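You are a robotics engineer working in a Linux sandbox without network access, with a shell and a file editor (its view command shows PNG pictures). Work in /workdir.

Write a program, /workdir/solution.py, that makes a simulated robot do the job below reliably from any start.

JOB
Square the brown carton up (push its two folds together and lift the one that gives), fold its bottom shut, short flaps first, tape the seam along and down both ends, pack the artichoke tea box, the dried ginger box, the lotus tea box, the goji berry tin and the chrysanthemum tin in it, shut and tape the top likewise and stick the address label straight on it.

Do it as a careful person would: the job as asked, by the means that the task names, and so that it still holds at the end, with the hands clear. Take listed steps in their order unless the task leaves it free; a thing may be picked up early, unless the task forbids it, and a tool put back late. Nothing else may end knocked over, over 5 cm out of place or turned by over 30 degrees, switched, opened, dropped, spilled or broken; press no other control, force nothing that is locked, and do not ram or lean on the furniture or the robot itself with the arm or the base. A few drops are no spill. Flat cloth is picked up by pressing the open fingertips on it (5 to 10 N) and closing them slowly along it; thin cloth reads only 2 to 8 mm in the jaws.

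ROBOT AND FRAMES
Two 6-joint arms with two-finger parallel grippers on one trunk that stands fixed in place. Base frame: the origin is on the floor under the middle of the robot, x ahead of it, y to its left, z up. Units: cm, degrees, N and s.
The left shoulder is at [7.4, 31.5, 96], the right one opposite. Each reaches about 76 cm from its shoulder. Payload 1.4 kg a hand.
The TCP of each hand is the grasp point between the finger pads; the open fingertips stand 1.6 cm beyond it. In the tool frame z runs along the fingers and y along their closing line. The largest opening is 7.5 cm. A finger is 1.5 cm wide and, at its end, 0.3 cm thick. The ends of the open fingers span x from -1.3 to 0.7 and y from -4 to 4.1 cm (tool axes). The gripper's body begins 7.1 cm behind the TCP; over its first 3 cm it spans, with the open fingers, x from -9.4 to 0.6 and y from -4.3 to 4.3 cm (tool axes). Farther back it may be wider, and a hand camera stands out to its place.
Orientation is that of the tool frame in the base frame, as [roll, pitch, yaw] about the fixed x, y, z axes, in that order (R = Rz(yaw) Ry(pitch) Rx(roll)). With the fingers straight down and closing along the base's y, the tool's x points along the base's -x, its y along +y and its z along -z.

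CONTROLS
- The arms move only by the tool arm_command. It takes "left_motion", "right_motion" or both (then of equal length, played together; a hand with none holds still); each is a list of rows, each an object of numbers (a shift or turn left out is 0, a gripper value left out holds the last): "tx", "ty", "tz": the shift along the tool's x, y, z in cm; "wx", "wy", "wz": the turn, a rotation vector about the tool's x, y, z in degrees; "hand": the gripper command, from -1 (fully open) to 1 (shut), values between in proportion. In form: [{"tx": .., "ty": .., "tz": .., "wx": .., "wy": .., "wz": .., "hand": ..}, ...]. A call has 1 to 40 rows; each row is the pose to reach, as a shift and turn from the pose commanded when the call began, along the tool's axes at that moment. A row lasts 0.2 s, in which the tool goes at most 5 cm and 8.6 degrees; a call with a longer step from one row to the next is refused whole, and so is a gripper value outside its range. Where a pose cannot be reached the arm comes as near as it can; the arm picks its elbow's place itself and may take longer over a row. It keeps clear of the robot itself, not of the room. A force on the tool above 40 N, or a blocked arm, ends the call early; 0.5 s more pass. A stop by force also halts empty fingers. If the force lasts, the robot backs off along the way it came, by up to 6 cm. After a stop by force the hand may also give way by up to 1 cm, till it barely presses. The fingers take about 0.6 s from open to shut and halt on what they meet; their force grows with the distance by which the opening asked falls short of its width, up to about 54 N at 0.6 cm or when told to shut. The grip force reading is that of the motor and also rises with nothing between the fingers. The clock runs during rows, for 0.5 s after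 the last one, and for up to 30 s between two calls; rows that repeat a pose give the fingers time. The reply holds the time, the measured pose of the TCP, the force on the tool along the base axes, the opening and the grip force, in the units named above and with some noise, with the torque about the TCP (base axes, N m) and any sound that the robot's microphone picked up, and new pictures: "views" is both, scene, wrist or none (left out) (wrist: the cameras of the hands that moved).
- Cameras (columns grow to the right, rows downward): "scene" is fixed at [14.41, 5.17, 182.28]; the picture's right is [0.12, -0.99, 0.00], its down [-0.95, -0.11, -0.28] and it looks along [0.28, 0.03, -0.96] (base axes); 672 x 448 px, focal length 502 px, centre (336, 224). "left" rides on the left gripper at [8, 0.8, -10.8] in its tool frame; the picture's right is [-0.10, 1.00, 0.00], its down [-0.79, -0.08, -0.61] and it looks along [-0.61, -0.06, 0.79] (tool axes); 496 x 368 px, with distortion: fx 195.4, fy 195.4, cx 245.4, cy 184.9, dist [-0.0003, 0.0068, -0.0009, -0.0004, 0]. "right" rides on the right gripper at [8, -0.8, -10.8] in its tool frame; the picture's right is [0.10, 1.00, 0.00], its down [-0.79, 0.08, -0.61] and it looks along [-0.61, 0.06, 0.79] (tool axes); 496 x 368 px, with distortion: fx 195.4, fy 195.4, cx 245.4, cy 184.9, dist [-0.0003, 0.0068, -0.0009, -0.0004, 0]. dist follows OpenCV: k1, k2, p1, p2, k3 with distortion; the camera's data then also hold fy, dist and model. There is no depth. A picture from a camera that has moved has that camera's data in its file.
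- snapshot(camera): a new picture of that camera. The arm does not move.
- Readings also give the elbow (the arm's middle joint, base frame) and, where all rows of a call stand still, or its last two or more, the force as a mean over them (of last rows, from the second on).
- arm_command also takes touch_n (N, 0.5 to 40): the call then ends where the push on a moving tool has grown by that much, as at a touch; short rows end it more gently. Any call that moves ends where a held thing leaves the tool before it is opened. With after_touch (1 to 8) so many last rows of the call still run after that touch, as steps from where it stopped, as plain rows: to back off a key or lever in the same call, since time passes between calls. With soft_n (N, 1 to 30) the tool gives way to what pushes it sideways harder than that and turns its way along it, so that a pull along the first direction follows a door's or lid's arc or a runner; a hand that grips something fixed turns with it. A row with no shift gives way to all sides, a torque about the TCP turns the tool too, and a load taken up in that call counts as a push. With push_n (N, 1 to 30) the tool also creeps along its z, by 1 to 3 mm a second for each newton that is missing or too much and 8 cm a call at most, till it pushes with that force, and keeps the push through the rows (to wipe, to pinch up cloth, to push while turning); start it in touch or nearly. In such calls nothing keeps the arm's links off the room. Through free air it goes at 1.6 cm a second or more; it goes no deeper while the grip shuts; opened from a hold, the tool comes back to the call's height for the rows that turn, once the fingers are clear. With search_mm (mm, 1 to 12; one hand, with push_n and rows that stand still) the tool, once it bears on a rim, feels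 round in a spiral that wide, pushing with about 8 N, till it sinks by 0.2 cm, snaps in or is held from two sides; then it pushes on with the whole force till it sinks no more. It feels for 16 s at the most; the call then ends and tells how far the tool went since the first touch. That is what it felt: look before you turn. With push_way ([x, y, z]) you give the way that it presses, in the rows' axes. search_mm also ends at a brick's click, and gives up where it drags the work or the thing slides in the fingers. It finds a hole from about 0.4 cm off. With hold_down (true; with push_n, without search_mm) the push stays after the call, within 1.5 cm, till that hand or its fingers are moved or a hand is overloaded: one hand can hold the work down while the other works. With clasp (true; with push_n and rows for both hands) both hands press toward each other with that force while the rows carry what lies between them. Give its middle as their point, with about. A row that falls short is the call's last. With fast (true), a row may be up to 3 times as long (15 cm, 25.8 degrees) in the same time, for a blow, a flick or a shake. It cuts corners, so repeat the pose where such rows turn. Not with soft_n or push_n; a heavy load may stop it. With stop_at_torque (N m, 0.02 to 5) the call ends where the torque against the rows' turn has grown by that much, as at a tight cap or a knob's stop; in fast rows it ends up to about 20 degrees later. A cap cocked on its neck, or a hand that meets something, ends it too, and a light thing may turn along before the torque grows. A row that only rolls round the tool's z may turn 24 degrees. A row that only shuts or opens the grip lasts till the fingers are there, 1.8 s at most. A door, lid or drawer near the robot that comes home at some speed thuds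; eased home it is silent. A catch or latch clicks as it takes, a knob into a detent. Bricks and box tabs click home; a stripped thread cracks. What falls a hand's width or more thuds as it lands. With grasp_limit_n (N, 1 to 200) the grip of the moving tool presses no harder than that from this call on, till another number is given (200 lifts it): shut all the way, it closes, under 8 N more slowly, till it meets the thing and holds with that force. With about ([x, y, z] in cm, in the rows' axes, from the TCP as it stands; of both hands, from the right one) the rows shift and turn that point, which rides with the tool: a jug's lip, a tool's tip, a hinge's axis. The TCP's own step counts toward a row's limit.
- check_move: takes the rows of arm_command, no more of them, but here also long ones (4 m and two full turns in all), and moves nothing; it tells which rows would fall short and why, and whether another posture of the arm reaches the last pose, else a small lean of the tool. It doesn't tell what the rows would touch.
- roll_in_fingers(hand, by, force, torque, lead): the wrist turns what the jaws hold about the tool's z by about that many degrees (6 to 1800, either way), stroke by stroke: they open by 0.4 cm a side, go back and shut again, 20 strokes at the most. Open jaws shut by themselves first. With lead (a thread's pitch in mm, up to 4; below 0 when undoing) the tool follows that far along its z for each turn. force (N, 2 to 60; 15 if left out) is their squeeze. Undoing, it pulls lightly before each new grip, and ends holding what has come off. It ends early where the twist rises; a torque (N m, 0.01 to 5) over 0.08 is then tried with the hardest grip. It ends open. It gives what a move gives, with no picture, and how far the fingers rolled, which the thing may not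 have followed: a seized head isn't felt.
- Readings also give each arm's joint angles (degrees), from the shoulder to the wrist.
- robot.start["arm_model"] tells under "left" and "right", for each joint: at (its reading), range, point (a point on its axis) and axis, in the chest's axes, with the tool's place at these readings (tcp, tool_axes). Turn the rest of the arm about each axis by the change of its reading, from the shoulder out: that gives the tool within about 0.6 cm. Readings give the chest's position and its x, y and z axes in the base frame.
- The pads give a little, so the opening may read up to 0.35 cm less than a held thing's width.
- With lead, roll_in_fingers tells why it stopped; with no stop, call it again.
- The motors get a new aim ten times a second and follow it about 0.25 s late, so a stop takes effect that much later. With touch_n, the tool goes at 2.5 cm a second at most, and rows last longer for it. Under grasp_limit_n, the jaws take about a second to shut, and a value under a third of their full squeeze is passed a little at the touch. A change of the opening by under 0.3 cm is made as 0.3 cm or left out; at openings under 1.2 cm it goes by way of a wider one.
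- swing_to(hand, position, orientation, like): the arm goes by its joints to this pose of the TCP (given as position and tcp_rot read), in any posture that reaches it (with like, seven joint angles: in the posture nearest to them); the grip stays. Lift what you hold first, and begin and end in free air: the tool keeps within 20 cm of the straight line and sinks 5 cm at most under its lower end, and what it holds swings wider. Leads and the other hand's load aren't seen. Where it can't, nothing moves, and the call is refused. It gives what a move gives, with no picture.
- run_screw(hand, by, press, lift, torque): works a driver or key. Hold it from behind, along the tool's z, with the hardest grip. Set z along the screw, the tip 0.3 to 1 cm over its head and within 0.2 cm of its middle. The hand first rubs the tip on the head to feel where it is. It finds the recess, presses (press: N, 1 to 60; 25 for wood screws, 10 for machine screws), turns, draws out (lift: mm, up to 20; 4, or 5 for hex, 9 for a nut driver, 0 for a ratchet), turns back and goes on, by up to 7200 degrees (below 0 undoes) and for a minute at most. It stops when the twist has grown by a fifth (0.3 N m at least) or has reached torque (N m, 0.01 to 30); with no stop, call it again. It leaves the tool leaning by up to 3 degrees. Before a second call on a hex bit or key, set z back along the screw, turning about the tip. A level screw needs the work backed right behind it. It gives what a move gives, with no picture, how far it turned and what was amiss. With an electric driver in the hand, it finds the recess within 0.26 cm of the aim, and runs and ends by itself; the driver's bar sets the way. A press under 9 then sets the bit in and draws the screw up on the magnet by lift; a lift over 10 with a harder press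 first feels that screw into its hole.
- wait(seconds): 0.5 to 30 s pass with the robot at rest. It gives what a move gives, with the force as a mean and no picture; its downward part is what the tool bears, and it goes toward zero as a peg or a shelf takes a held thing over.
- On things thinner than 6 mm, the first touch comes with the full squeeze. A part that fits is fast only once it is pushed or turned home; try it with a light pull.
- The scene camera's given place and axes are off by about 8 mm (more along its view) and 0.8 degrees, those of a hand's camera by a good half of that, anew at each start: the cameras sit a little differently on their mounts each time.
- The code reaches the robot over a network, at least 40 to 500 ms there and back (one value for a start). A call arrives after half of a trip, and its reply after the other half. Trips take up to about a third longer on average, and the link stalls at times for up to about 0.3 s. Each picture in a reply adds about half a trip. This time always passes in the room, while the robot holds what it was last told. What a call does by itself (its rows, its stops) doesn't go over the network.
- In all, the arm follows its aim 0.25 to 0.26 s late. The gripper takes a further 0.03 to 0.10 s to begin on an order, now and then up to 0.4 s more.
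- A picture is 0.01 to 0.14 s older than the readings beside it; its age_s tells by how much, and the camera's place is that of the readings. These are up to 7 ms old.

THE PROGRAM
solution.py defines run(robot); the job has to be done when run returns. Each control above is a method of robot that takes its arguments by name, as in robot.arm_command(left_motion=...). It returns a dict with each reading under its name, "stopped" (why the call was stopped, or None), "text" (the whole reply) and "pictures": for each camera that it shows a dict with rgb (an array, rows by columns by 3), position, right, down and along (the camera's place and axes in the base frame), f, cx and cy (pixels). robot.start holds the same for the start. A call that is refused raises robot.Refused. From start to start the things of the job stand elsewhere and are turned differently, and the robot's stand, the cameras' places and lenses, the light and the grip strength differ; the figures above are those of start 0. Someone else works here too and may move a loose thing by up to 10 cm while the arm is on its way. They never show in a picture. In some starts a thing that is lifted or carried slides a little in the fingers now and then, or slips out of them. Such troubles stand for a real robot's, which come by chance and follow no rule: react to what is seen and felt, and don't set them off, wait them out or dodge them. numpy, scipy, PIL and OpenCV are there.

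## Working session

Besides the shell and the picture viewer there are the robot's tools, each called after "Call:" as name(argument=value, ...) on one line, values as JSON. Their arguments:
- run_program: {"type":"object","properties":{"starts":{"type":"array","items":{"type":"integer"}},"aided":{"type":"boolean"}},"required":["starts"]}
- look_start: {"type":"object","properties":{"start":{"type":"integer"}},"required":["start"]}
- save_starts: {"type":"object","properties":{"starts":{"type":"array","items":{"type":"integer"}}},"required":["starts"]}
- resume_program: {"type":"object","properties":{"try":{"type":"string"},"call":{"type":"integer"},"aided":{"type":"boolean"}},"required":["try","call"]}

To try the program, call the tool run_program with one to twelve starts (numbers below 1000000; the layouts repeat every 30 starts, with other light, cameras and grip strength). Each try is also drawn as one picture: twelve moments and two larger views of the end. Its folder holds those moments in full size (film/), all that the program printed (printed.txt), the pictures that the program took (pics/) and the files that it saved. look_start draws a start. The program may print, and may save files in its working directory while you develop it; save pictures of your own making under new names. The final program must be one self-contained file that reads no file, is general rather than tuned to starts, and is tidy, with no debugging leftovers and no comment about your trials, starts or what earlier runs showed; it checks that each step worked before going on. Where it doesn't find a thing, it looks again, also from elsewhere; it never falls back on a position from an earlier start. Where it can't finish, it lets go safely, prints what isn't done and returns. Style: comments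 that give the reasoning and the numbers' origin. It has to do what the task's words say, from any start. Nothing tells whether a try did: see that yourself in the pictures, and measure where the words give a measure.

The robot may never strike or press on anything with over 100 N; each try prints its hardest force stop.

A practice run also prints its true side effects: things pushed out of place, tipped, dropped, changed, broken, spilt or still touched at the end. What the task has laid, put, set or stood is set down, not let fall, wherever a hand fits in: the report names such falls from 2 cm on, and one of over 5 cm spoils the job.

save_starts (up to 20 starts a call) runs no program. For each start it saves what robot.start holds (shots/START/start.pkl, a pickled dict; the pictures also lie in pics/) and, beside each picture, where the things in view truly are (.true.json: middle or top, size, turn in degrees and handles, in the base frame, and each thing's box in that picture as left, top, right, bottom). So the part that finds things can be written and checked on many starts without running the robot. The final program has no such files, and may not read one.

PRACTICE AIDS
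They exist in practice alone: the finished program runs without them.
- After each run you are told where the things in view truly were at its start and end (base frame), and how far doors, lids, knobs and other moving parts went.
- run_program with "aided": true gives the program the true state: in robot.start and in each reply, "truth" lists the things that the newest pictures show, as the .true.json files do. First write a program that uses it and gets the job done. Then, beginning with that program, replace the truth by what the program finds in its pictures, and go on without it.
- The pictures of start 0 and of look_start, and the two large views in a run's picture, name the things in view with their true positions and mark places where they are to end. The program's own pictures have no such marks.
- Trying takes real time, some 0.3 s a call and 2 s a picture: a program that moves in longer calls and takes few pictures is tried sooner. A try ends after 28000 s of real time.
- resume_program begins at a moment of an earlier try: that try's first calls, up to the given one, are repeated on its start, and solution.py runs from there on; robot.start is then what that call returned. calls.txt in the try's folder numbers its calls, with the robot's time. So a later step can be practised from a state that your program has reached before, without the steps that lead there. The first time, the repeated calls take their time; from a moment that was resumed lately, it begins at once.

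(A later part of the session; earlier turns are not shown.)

```bash
cd /workdir && ls -la . src tmp && cat mk.sh && wc -l src/*.py
```

```text
.:
total 140
drwxr-xr-x 11 agent agent  4096 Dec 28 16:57 .
drwxr-xr-x 22 root  root   4096 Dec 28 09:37 ..
drwxr-xr-x  2 agent agent  4096 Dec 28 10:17 __pycache__
drwxr-xr-x  2 agent agent  4096 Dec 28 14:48 exp
-rwxr-xr-x  1 agent agent   369 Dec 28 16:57 fk.sh
-rwxr-xr-x  1 agent agent   361 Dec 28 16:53 lg.sh
-rwxr-xr-x  1 agent agent   282 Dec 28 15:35 mk.sh
drwxr-xr-x  2 agent agent  4096 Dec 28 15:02 old
drwxr-xr-x  2 agent agent  4096 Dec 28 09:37 pics
drwxr-xr-x 79 agent agent  4096 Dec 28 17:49 runs
drwxr-xr-x 43 agent agent  4096 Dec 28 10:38 shots
-rw-r--r--  1 agent agent 73905 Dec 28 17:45 solution.py
drwxr-xr-x  2 agent agent  4096 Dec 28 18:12 src
drwxr-xr-x  3 agent agent  4096 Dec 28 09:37 start0
drwxr-xr-x  3 agent agent  4096 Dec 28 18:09 tmp

src:
total 104
drwxr-xr-x  2 agent agent  4096 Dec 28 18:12 .
drwxr-xr-x 11 agent agent  4096 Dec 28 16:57 ..
-rw-r--r--  1 agent agent  2752 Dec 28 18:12 a_geom.py
-rw-r--r--  1 agent agent  6178 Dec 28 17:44 b_arm.py
-rw-r--r--  1 agent agent 10646 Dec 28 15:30 c_move.py
-rw-r--r--  1 agent agent  6853 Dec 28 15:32 d_things.py
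-rw-r--r--  1 agent agent 10159 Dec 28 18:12 e_see.py
-rw-r--r--  1 agent agent  5466 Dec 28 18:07 e_truth.py
-rw-r--r--  1 agent agent  7871 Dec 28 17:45 f_poses.py
-rw-r--r--  1 agent agent 31675 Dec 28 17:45 g_job.py
-rw-r--r--  1 agent agent  2747 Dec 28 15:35 z_dev.py

tmp:
total 18600
drwxr-xr-x  3 agent agent    4096 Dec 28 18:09 .
drwxr-xr-x 11 agent agent    4096 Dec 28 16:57 ..
-rw-r--r--  1 agent agent  923995 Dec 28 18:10 a.png
-rw-r--r--  1 agent agent  299028 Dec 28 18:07 b.png
-rw-r--r--  1 agent agent    1281 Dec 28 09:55 camerr.py
-rw-r--r--  1 agent agent    1952 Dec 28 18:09 col.py
-rw-r--r--  1 agent agent     819 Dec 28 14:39 crop.py
-rw-r--r--  1 agent agent       0 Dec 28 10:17 dat.jsonl
-rw-r--r--  1 agent agent   15724 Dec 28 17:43 ed1.py
-rw-r--r--  1 agent agent     914 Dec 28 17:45 ed2.py
-rw-r--r--  1 agent agent    5518 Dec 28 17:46 f1.txt
-rw-r--r--  1 agent agent    4528 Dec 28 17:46 f2.txt
-rw-r--r--  1 agent agent    5141 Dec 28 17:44 fake.py
-rw-r--r--  1 agent agent     948 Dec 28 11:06 fitload.py
drwxr-xr-x 21 agent agent    4096 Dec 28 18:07 fk
-rw-r--r--  1 agent agent    1238 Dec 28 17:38 g2.py
-rw-r--r--  1 agent agent    1218 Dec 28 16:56 gap.py
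-rw-r--r--  1 agent agent    2933 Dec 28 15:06 kin.py
-rw-r--r--  1 agent agent       0 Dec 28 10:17 log.txt
-rw-r--r--  1 agent agent 2973823 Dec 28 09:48 m0.png
-rw-r--r--  1 agent agent 3112078 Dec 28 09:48 m1.png
-rw-r--r--  1 agent agent 2858434 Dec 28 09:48 m2.png
-rw-r--r--  1 agent agent 2634332 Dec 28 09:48 m3.png
-rw-r--r--  1 agent agent 2996194 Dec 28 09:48 m4.png
-rw-r--r--  1 agent agent     671 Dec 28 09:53 mo.py
-rw-r--r--  1 agent agent     445 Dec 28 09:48 mont.py
-rw-r--r--  1 agent agent     793 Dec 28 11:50 o1
-rw-r--r--  1 agent agent     795 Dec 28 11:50 o2
-rw-r--r--  1 agent agent    1570 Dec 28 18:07 ov.py
-rw-r--r--  1 agent agent    2940 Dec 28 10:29 pnp.py
-rw-r--r--  1 agent agent    2151 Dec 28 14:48 r.py
-rw-r--r--  1 agent agent    1733 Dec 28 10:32 reach.py
-rw-r--r--  1 agent agent    1171 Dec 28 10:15 rect.py
-rw-r--r--  1 agent agent     402 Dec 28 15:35 res.py
-rw-r--r--  1 agent agent     952 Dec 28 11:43 s1.py
-rw-r--r--  1 agent agent    1295 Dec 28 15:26 s10.py
-rw-r--r--  1 agent agent    1176 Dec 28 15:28 s11.py
-rw-r--r--  1 agent agent    1298 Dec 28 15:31 s12.py
-rw-r--r--  1 agent agent    1194 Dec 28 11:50 s2.py
-rw-r--r--  1 agent agent    1472 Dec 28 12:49 s3.py
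-rw-r--r--  1 agent agent    1121 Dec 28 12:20 s4.py
-rw-r--r--  1 agent agent    1010 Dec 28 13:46 s5.py
-rw-r--r--  1 agent agent    1212 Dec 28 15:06 s6.py
-rw-r--r--  1 agent agent    1746 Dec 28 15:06 s7.py
-rw-r--r--  1 agent agent    1520 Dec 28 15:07 s8.py
-rw-r--r--  1 agent agent    1163 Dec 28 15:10 s9.py
-rw-r--r--  1 agent agent    1186 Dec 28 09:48 stats.py
-rw-r--r--  1 agent agent     465 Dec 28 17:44 sub.py
-rw-r--r--  1 agent agent     900 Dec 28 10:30 sync.py
-rw-r--r--  1 agent agent     327 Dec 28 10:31 t1.py
-rw-r--r--  1 agent agent    1556 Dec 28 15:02 t2.py
-rw-r--r--  1 agent agent    1395 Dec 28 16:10 w1.py
-rw-r--r--  1 agent agent    1078 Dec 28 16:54 w2.py
-rw-r--r--  1 agent agent    1813 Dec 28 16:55 w3.py
-rw-r--r--  1 agent agent    1401 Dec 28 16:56 w4.py
-rw-r--r--  1 agent agent     775 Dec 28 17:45 w5.py
-rw-r--r--  1 agent agent       7 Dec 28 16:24 x.py
-rw-r--r--  1 agent agent 1668694 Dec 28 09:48 z0.png
-rw-r--r--  1 agent agent 1337403 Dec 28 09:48 z1.png
#!/bin/bash
# mk.sh [extra files]: development build with truth-based eyes
cd /workdir; cat src/a_geom.py src/b_arm.py src/c_move.py src/d_things.py src/e_truth.py src/f_poses.py src/g_job.py > solution.py
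echo "Eyes = TrueEyes" >> solution.py; cat "$@" src/z_dev.py >> solution.py
  109 src/a_geom.py
  115 src/b_arm.py
  206 src/c_move.py
  148 src/d_things.py
  178 src/e_see.py
   83 src/e_truth.py
  157 src/f_poses.py
  528 src/g_job.py
   43 src/z_dev.py
 1567 total
```

```bash
cd /workdir && cat src/a_geom.py src/b_arm.py src/c_move.py
```

```text
import collections
import functools
import itertools
import math
import re

import cv2
import numpy as np
from scipy.spatial import ConvexHull
from scipy.spatial.transform import Rotation

SIDES = ('left', 'right')
X, Y, Z = np.eye(3)


def vec(*v):
    return np.array(v, float)


def norm(v):
    return float(np.linalg.norm(v))


def unit(v):
    return np.asarray(v, float) / norm(v)


def sin(deg):
    return math.sin(math.radians(deg))


def cos(deg):
    return math.cos(math.radians(deg))


def wrap(deg, period=360):
    return (deg + period / 2) % period - period / 2


def heading(v):
    return math.degrees(math.atan2(v[1], v[0]))


def turn(v):
    """Rotation matrix of a rotation vector in degrees."""
    return cv2.Rodrigues(np.radians(np.asarray(v, float)))[0]


def turn_of(R):
    return np.degrees(Rotation.from_matrix(R).as_rotvec())


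def nearest_rotation(M):
    u, _, vt = np.linalg.svd(M)
    return u @ vt


def frame(z, y):
    """Axes with z as given and y as near to the given one as it can be."""
    z = unit(z)
    x = unit(np.cross(y, z))
    return np.column_stack([x, np.cross(z, x), z])


def tool(yaw=0, pitch=0, roll=0, spin=0):
    """Fingers down, then spun about themselves, raised to point ahead (pitch),
    leaned to point to the left (roll) and turned about the vertical (yaw)."""
    return turn(yaw * Z) @ turn(roll * X) @ turn(-pitch * Y) @ frame(-Z, Y) @ turn(spin * Z)


class Pose:
    """A place and its axes; 'a @ b' is b, given in a's axes."""

    def __init__(self, p=(0, 0, 0), R=None):
        self.p = np.array(p, float)
        self.R = np.eye(3) if R is None else R
        self.push = None

    def pushing(self, force, at=None):
        """This pose for a hand that is to push with a force (in the pose's outer axes) at a point of the tool."""
        pose = Pose(self.p, self.R)
        pose.push = (np.asarray(force, float), TIP if at is None else at)
        return pose

    def __matmul__(self, other):
        if isinstance(other, Pose):
            pose = Pose(self.p + self.R @ other.p, self.R @ other.R)
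            pose.push = other.push and (self.R @ other.push[0], other.push[1])
            return pose
        return self.p + np.asarray(other, float) @ self.R.T

    def __add__(self, shift):
        return Pose(self.p + shift, self.R)

    def inv(self):
        return Pose(-self.R.T @ self.p, self.R.T)

    def toward(self, other, share):
        return Pose(self.p + share * (other.p - self.p), self.R @ turn(share * turn_of(self.R.T @ other.R)))

    def gap(self, other):
        return norm(other.p - self.p), norm(turn_of(self.R.T @ other.R))


TIP = vec(0, 0, 1.6)  # the fingertips in the tool frame


def tip_at(point, R):
    return Pose(point - R @ TIP, R)


# ---------------------------------------------------------------- the arms' shape and reach

JOINTS = [0, 1, 3, 4, 5, 6]  # the third of the seven readings belongs to no joint
SQUARE = vec(0, 0, 90, 0, 90, 0)  # the posture with the upper arm upright and the rest pointing ahead
WRIST = vec(-4.45, 0, -16.7)  # where the last two axes cross, in the tool frame (arm model)


def beads(a, b, radius, count):
    """Balls (x, y, z, radius) in a row."""
    return np.c_[np.linspace(a, b, count), np.full(count, radius)]


def hand_balls(opening):
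    """The gripper in its tool frame: two wedge-shaped fingers, the body and the camera on its stalk."""
    balls = [beads((8, 0, -10.8), (9, 0, -12.2), 2, 2), beads((1, 0, -13), (6, 0, -13), 1, 3)]
    for s in (1, -1):
        y = s * opening / 2
        balls += [beads((-0.3, y, 1.1), (-0.3, y + s, -6), 0.8, 5), beads((-1.6, y, -0.8), (-7.6, y + s, -6), 0.8, 5),
                  beads((-8.2, 3.4 * s, -7.8), (-0.7, 3.3 * s, -8.3), 1.6, 4), [(-7.9, 3.4 * s, -7.6, 2.2)]]
    return np.vstack(balls)


class Chain:
    """Kinematics of one arm, from the robot's own arm model. Joint angles come in rows."""

    def __init__(self, start, side):
        model, chest = start['arm_model'][side], np.array(start['chest position'])
        self.zero = np.array(model['at'])[JOINTS]
        self.low, self.high = np.array(model['range'])[JOINTS].T
        self.points = np.array(model['point'])[JOINTS] + chest
        self.axes = np.array([unit(model['axis'][j]) for j in JOINTS])
        self.tcp = Pose(np.array(model['tcp']) + chest, nearest_rotation(np.array(model['tool_axes']).T))
        self.points, self.axes, self.tcp, self.zero = *self.links(SQUARE), self.pose(SQUARE), SQUARE
        _, shoulder, elbow, bend, _, _ = self.points
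        wrist = self.tcp @ WRIST
        self.upper, self.fore, self.stub = norm(elbow - shoulder), norm(bend - elbow), norm(wrist - bend)
        self.straight = math.degrees(math.asin((bend - elbow)[2] / self.fore))
        self.low[2] = self.straight + 10  # the elbow keeps some bend, so that it can still give
        # The links as the scene camera shows them, by the joint that each one follows.
        self.balls = {1: beads(shoulder + 9 * Z, elbow, 4.5, 4),
                      2: beads(elbow + [3, 0, 5], bend, 4, 6),
                      3: beads(wrist + 6 * Z, wrist, 3.6, 2),
                      4: beads(wrist + 3 * X, wrist + 6 * X, 3.4, 2)}

    def frames(self, Q):
        """For each joint, how its link has turned and shifted from the square posture."""
        angles = np.radians(np.atleast_2d(Q) - self.zero)[:, :, None, None]
        R, t, frames = np.eye(3), np.zeros(3), []
        for j, (point, axis) in enumerate(zip(self.points, self.axes)):
            K = np.cross(np.eye(3), axis)
            own = np.eye(3) + np.sin(angles[:, j]) * K + (1 - np.cos(angles[:, j])) * (K @ K)
            t, R = t + (R @ (point - own @ point)[..., None])[..., 0], R @ own
            frames.append((R, t))
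        return frames

    def links(self, q):
        frames = self.frames(q)
        return (np.array([R[0] @ point + t[0] for (R, t), point in zip(frames, self.points)]),
                np.array([R[0] @ axis for (R, _), axis in zip(frames, self.axes)]))

    def poses(self, Q):
        return [Pose(t, R) @ self.tcp for R, t in zip(*self.frames(Q)[-1])]

    def pose(self, q):
        return self.poses(q)[0]

    def solve(self, poses):
        """Joint angles for poses, elbow up. A pose too far away gets a straight elbow."""
        R, wrist = np.array([p.R for p in poses]), np.array([p @ WRIST for p in poses]) - self.points[0]
        base = np.arctan2(wrist[:, 1], wrist[:, 0])
        out = np.c_[np.cos(base), np.sin(base), 0 * base]
        along = R[:, :, 2]
        pitch = np.arctan2(-along[:, 2], (along * out).sum(1))
        sway = np.arcsin(np.clip((along * np.cross(Z, out)).sum(1), -1, 1))
        under = -np.sin(pitch)[:, None] * out - np.cos(pitch)[:, None] * Z
        roll = np.arctan2((np.cross(R[:, :, 0], under) * along).sum(1), (R[:, :, 0] * under).sum(1))
        shoulder = self.points[1] - self.points[0]
        r = np.hypot(*wrist.T[:2]) - shoulder[0] - self.stub * np.cos(pitch)
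        z = wrist[:, 2] - shoulder[2] + self.stub * np.sin(pitch)
        bend = np.arccos(np.clip((r * r + z * z - self.upper ** 2 - self.fore ** 2) / (2 * self.upper * self.fore), -1, 1))
        lean = np.arctan2(r, z) - np.arctan2(self.fore * np.sin(bend), self.upper + self.fore * np.cos(bend))
        elbow = bend + math.radians(self.straight)
        sense = np.sign(self.axes[0, 2])  # the two arms count these three joints as mirror images
        return np.degrees(np.c_[sense * base, lean, elbow, pitch - lean - elbow + np.pi / 2, np.pi / 2 - sense * sway, -sense * roll])

    def margin(self, Q):
        """Degrees left to the nearest joint limit."""
        return np.minimum(Q - self.low, self.high - Q).min(-1)

    def body(self, Q, hand):
        """The arm's balls and those given in the tool frame, as (postures, balls, 4)."""
        frames = self.frames(Q)
        parts = [*self.balls.items(), (5, np.c_[self.tcp @ hand[:, :3], hand[:, 3]])]
        centres = np.concatenate([b[:, :3] @ frames[j][0].transpose(0, 2, 1) + frames[j][1][:, None] for j, b in parts], 1)
        radii = np.concatenate([b[:, 3] for _, b in parts])
        return np.dstack([centres, np.broadcast_to(radii, centres.shape[:2])])


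class Block:
    """A box to keep clear of: its middle's pose and its size."""

    def __init__(self, pose, size):
        self.pose, self.half = pose, np.asarray(size, float) / 2

    def gap(self, balls):
        d = abs(self.pose.inv() @ balls[..., :3]) - self.half
        return (np.linalg.norm(np.maximum(d, 0), axis=-1) + np.minimum(d.max(-1), 0) - balls[..., 3]).min(-1)


def gap_between(a, b):
    """The least gap between two sets of balls, posture by posture."""
    squares = (a[..., :3] ** 2).sum(-1)[:, :, None] + (b[..., :3] ** 2).sum(-1)[:, None] - 2 * a[..., :3] @ b[..., :3].transpose(0, 2, 1)
    return (np.sqrt(np.maximum(squares, 0)) - a[:, :, None, 3] - b[:, None, :, 3]).min((1, 2))


# ---------------------------------------------------------------- moving the arms

STIFFNESS = vec(80, 80, 80, 10, 10, 10)  # N m per radian, from how far the tool gives under a known force
ROW_S = 0.2
CLEAR, APART = 3, 7  # gaps kept on the way: to things, and between the arms (the robot itself halts at 5)


class Trouble(Exception):
    """A step has not worked."""


def other(side):
    return 'right' if side == 'left' else 'left'


class Arms:
    """Moves the arms to poses in the base frame. The joints are soft, so the pose sent (the
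    aim) lies beyond the pose wanted (the goal) by what the push and the load will bend them."""

    def __init__(self, robot, obstacles):
        self.robot, self.obstacles, self.reply = robot, obstacles, robot.start
        self.chain = {s: Chain(robot.start, s) for s in SIDES}
        self.goal = {s: self.pose(s) for s in SIDES}
        self.aim = dict(self.goal)
        self.adrift = set()  # arms whose aim the robot has changed on its own
        self.load = dict.fromkeys(SIDES)  # a weight as an upward force, and its point in the tool frame
        self.held = dict.fromkeys(SIDES, np.zeros((0, 4)))  # balls in the tool frame
        self.dice = np.random.default_rng(0)

    def call(self, control, **args):
        self.reply = getattr(self.robot, control)(**args)
        trace(self, control, self.reply)  #D
        return self.reply

    def pose(self, side):
        angles = self.reply[side + '_tcp_rot']
        return Pose(self.reply[side + '_position'], Rotation.from_euler('xyz', angles, degrees=True).as_matrix())

    def tip(self, side):
        return self.pose(side) @ TIP

    def width(self, side):
        return self.reply[side + '_width']

    def hand(self, side):
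        return np.vstack([hand_balls(self.width(side)), self.held[side]])

    def balls(self, side, pose):
        return self.chain[side].body(self.chain[side].solve([pose]), self.hand(side))

    def aims(self, side, goals):
        chain, aims = self.chain[side], []
        for goal, q in zip(goals, chain.solve(goals)):
            pushes = [push for push in (goal.push, self.load[side]) if push]
            if pushes:
                now, (points, axes) = chain.pose(q), chain.links(q)
                torque = sum(np.cross(axes, (now @ at - points) / 100) @ force for force, at in pushes)
                goal = chain.pose(q + np.degrees(torque / STIFFNESS)) @ now.inv() @ goal
            aims.append(goal)
        return aims

    def move(self, speed=20, spin=40, opening=None, rest=0, **args):
        """Straight lines through the poses given as left= and right= (cm/s, degrees/s), then
        so many rows of rest. Tells whether the arms went all the way."""
        goals = {s: args.pop(s) for s in SIDES if s in args}
        goals = {s: [g] if isinstance(g, Pose) else g for s, g in goals.items()}
        ways = {s: self.aims(s, g) for s, g in goals.items()}
        rows = {s: [self.aim[s]] for s in ways}
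        for k in range(max(map(len, ways.values()))):
            legs = {s: (rows[s][-1], way[min(k, len(way) - 1)]) for s, way in ways.items()}
            far, round_ = np.max([a.gap(b) for a, b in legs.values()], axis=0)
            count = max(1, math.ceil(max(far / speed, round_ / spin) / ROW_S - 1e-6))
            for s, (a, b) in legs.items():
                rows[s] += [a.toward(b, (i + 1) / count) for i in range(count)]
        rows = {s: r[1:] + r[-1:] * rest for s, r in rows.items()}
        for first in range(0, len(next(iter(rows.values()))), 40):
            part = {s: r[first:first + 40] for s, r in rows.items()}
            reply = self.call('arm_command', **{s + '_motion': [self.row(s, p, opening) for p in part[s]] for s in part}, **args)
            self.goal.update({s: goals[s][-1] for s in part})
            self.aim.update({s: part[s][-1] for s in part})
            if reply['stopped'] or 'out of reach' in reply['text']:
                for s in part:
                    self.lose_aim(s, part[s], reply)
                return False
        return True

    def lose_aim(self, side, rows, reply):
        """After a stop the robot aims about where the tool is; after a row out of reach, about at that row."""
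        short = re.search(r'out of reach[^\n]*?row (\d+)', reply['text'])
        self.goal[side] = self.pose(side)
        if short and not reply['stopped']:
            self.aim[side] = rows[min(max(int(short[1]) - 2, 0), len(rows) - 1)]
        else:
            self.aim[side] = self.goal[side]
        self.adrift.add(side)

    def row(self, side, pose, opening):
        step = self.aim[side].inv() @ pose
        row = dict(zip(('tx', 'ty', 'tz', 'wx', 'wy', 'wz'), map(float, np.r_[step.p, turn_of(step.R)].round(4))))
        if opening and side in opening:
            row['hand'] = float(np.clip(1 - 2 * opening[side] / 7.5, -1, 1))
        return row

    def grip(self, side, opening, **args):
        self.move(**{side: self.goal[side]}, opening={side: opening}, rest=2, **args)
        return self.width(side)

    def wait(self, seconds):
        self.call('wait', seconds=seconds)

    def regain_aim(self, side):
        """Rows count from the robot's aim; swing_to sets that outright. Only in free air."""
        aim, = self.aims(side, [self.goal[side]])
        self.adrift.discard(side)
        try:
            self.call('swing_to', hand=side, position=aim.p.tolist(),
                      orientation=Rotation.from_matrix(aim.R).as_euler('xyz', degrees=True).tolist(),
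                      like=self.reply[side + '_joint angles'])
            self.aim[side] = aim
        except self.robot.Refused:
            self.aim[side], = self.aims(side, [self.pose(side)])

    def travel(self, opening=None, **goals):
        """Through free air to these poses, round whatever is in the way; both arms at once where they can."""
        for _ in range(3):
            blocks = self.obstacles()
            if len(goals) == 2 and self.together(goals, blocks, opening):
                return
            order = sorted(goals, key=lambda s: -gap_between(self.balls(s, goals[s]), self.balls(other(s), self.goal[other(s)]))[0])
            if all(self.follow({s: self.route(s, goals[s], blocks, self.balls(other(s), self.goal[other(s)]))}, opening) for s in order):
                return
            for side in list(self.adrift):
                self.move(**{side: self.pose(side) + 2 * Z}, speed=8)
        raise Trouble('an arm cannot get where it has to go')

    def together(self, goals, blocks, opening):
        routes = {s: self.route(s, goals[s], blocks, None) for s in SIDES}
        count = max(rows[-1] for _, rows, _ in routes.values())
        left, right = (self.chain[s].body(resample(*routes[s][:2], count), self.hand(s)) for s in SIDES)
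        gaps = gap_between(left, right)
        return gaps.min() > min(APART, gaps[0], gaps[-1]) - 0.5 and self.follow(routes, opening)

    def follow(self, routes, opening):
        count = max(rows[-1] for _, rows, _ in routes.values())
        ways = {s: self.chain[s].poses(resample(Q, rows, count))[1:-1] + [goal] for s, (Q, rows, goal) in routes.items()}
        if not self.move(**ways, speed=24, spin=42, opening=opening):
            return False
        for side in self.adrift & set(routes):
            self.regain_aim(side)
        return True

    def route(self, side, goal, blocks, other_arm):
        """The way on which the joints turn evenly if that is free, else the best of many ways
        over two points in between. Gives postures, the rows it takes to get to each, and the goal."""
        chain, start = self.chain[side], self.goal[side]
        ends = chain.solve([start, goal])
        best = np.linspace(*ends, 4)
        cost, = self.shortfall(side, best[None], blocks, other_arm)
        for spread in (6, 10, 14, 5, 3):
            if cost <= 0:
                break
            shifts = self.dice.normal(0, spread / 2, (40, 2, 3)) + [0, 0, 0.7 * spread]
            if spread > 5:
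                bases = [start.toward(goal, share) for pair in self.dice.uniform(0, 0.35, (40, 2)) for share in (pair[0], 1 - pair[1])]
            else:
                bases, shifts = chain.poses(best[1:3]) * 40, shifts - [0, 0, 0.5 * spread]
            vias = chain.solve([base + shift for base, shift in zip(bases, shifts.reshape(-1, 3))])
            vias = np.clip(vias, chain.low + 4, chain.high - 4).reshape(40, 2, 6)
            ways = np.concatenate([np.tile(ends[0], (40, 1, 1)), vias, np.tile(ends[1], (40, 1, 1))], 1)
            costs = self.shortfall(side, ways, blocks, other_arm)
            pick = np.argmin(costs + 1e-4 * np.linalg.norm(np.diff(ways, axis=1), axis=2).sum(1))
            if costs[pick] < cost:
                best, cost = ways[pick], costs[pick]
        if cost > 0: note('route', side, 'short by %.1f' % cost)  #D
        Q = np.vstack([np.linspace(a, b, 12, endpoint=False) for a, b in zip(best, best[1:])] + [ends[1:]])
        poses = chain.poses(Q)
        steps = [a.gap(b) for a, b in zip(poses, poses[1:])]
        return Q, np.cumsum([0] + [max(far / 4.2, round_ / 7.6, 1e-6) for far, round_ in steps]), goal

    def shortfall(self, side, ways, blocks, other_arm):
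        """By how much each way comes too near to anything. Near its ends it may be as near as they are."""
        shares = np.linspace(0, 1, 9, endpoint=False)[:, None]
        Q = (ways[:, :-1, None] * (1 - shares) + ways[:, 1:, None] * shares).reshape(len(ways), -1, 6)
        Q = np.concatenate([Q, ways[:, -1:]], 1)
        balls = self.chain[side].body(Q.reshape(-1, 6), self.hand(side))[:, 4:]
        gaps = [block.gap(balls) - CLEAR for block in blocks]
        if other_arm is not None:
            gaps.append(gap_between(balls, other_arm) - APART)
        gaps = np.reshape(gaps, (-1, *Q.shape[:2]))
        places = balls[:, :, :3].mean(1).reshape(*Q.shape[:2], 3)
        wanted = np.minimum(0, np.minimum(*(gaps[..., k, None] + 0.1 * np.linalg.norm(places - places[:, k, None], axis=2) for k in (0, -1))))
        return np.maximum(wanted - 0.4 - gaps, 0).max((0, 2))

    def ease(self, side, poses, blocks, hand):
        """How comfortable poses are: the gap to things in cm, or less if a joint is near its end (8 degrees count 1 cm)."""
        chain = self.chain[side]
        Q = chain.solve(poses)
        balls = chain.body(Q, hand)[:, 4:]
        return np.min([chain.margin(Q) / 8] + [block.gap(balls) for block in blocks], axis=0)


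def resample(Q, rows, count):
    at = np.linspace(0, rows[-1], max(2, math.ceil(count) + 1))
    return np.column_stack([np.interp(at, rows, q) for q in Q.T])
```

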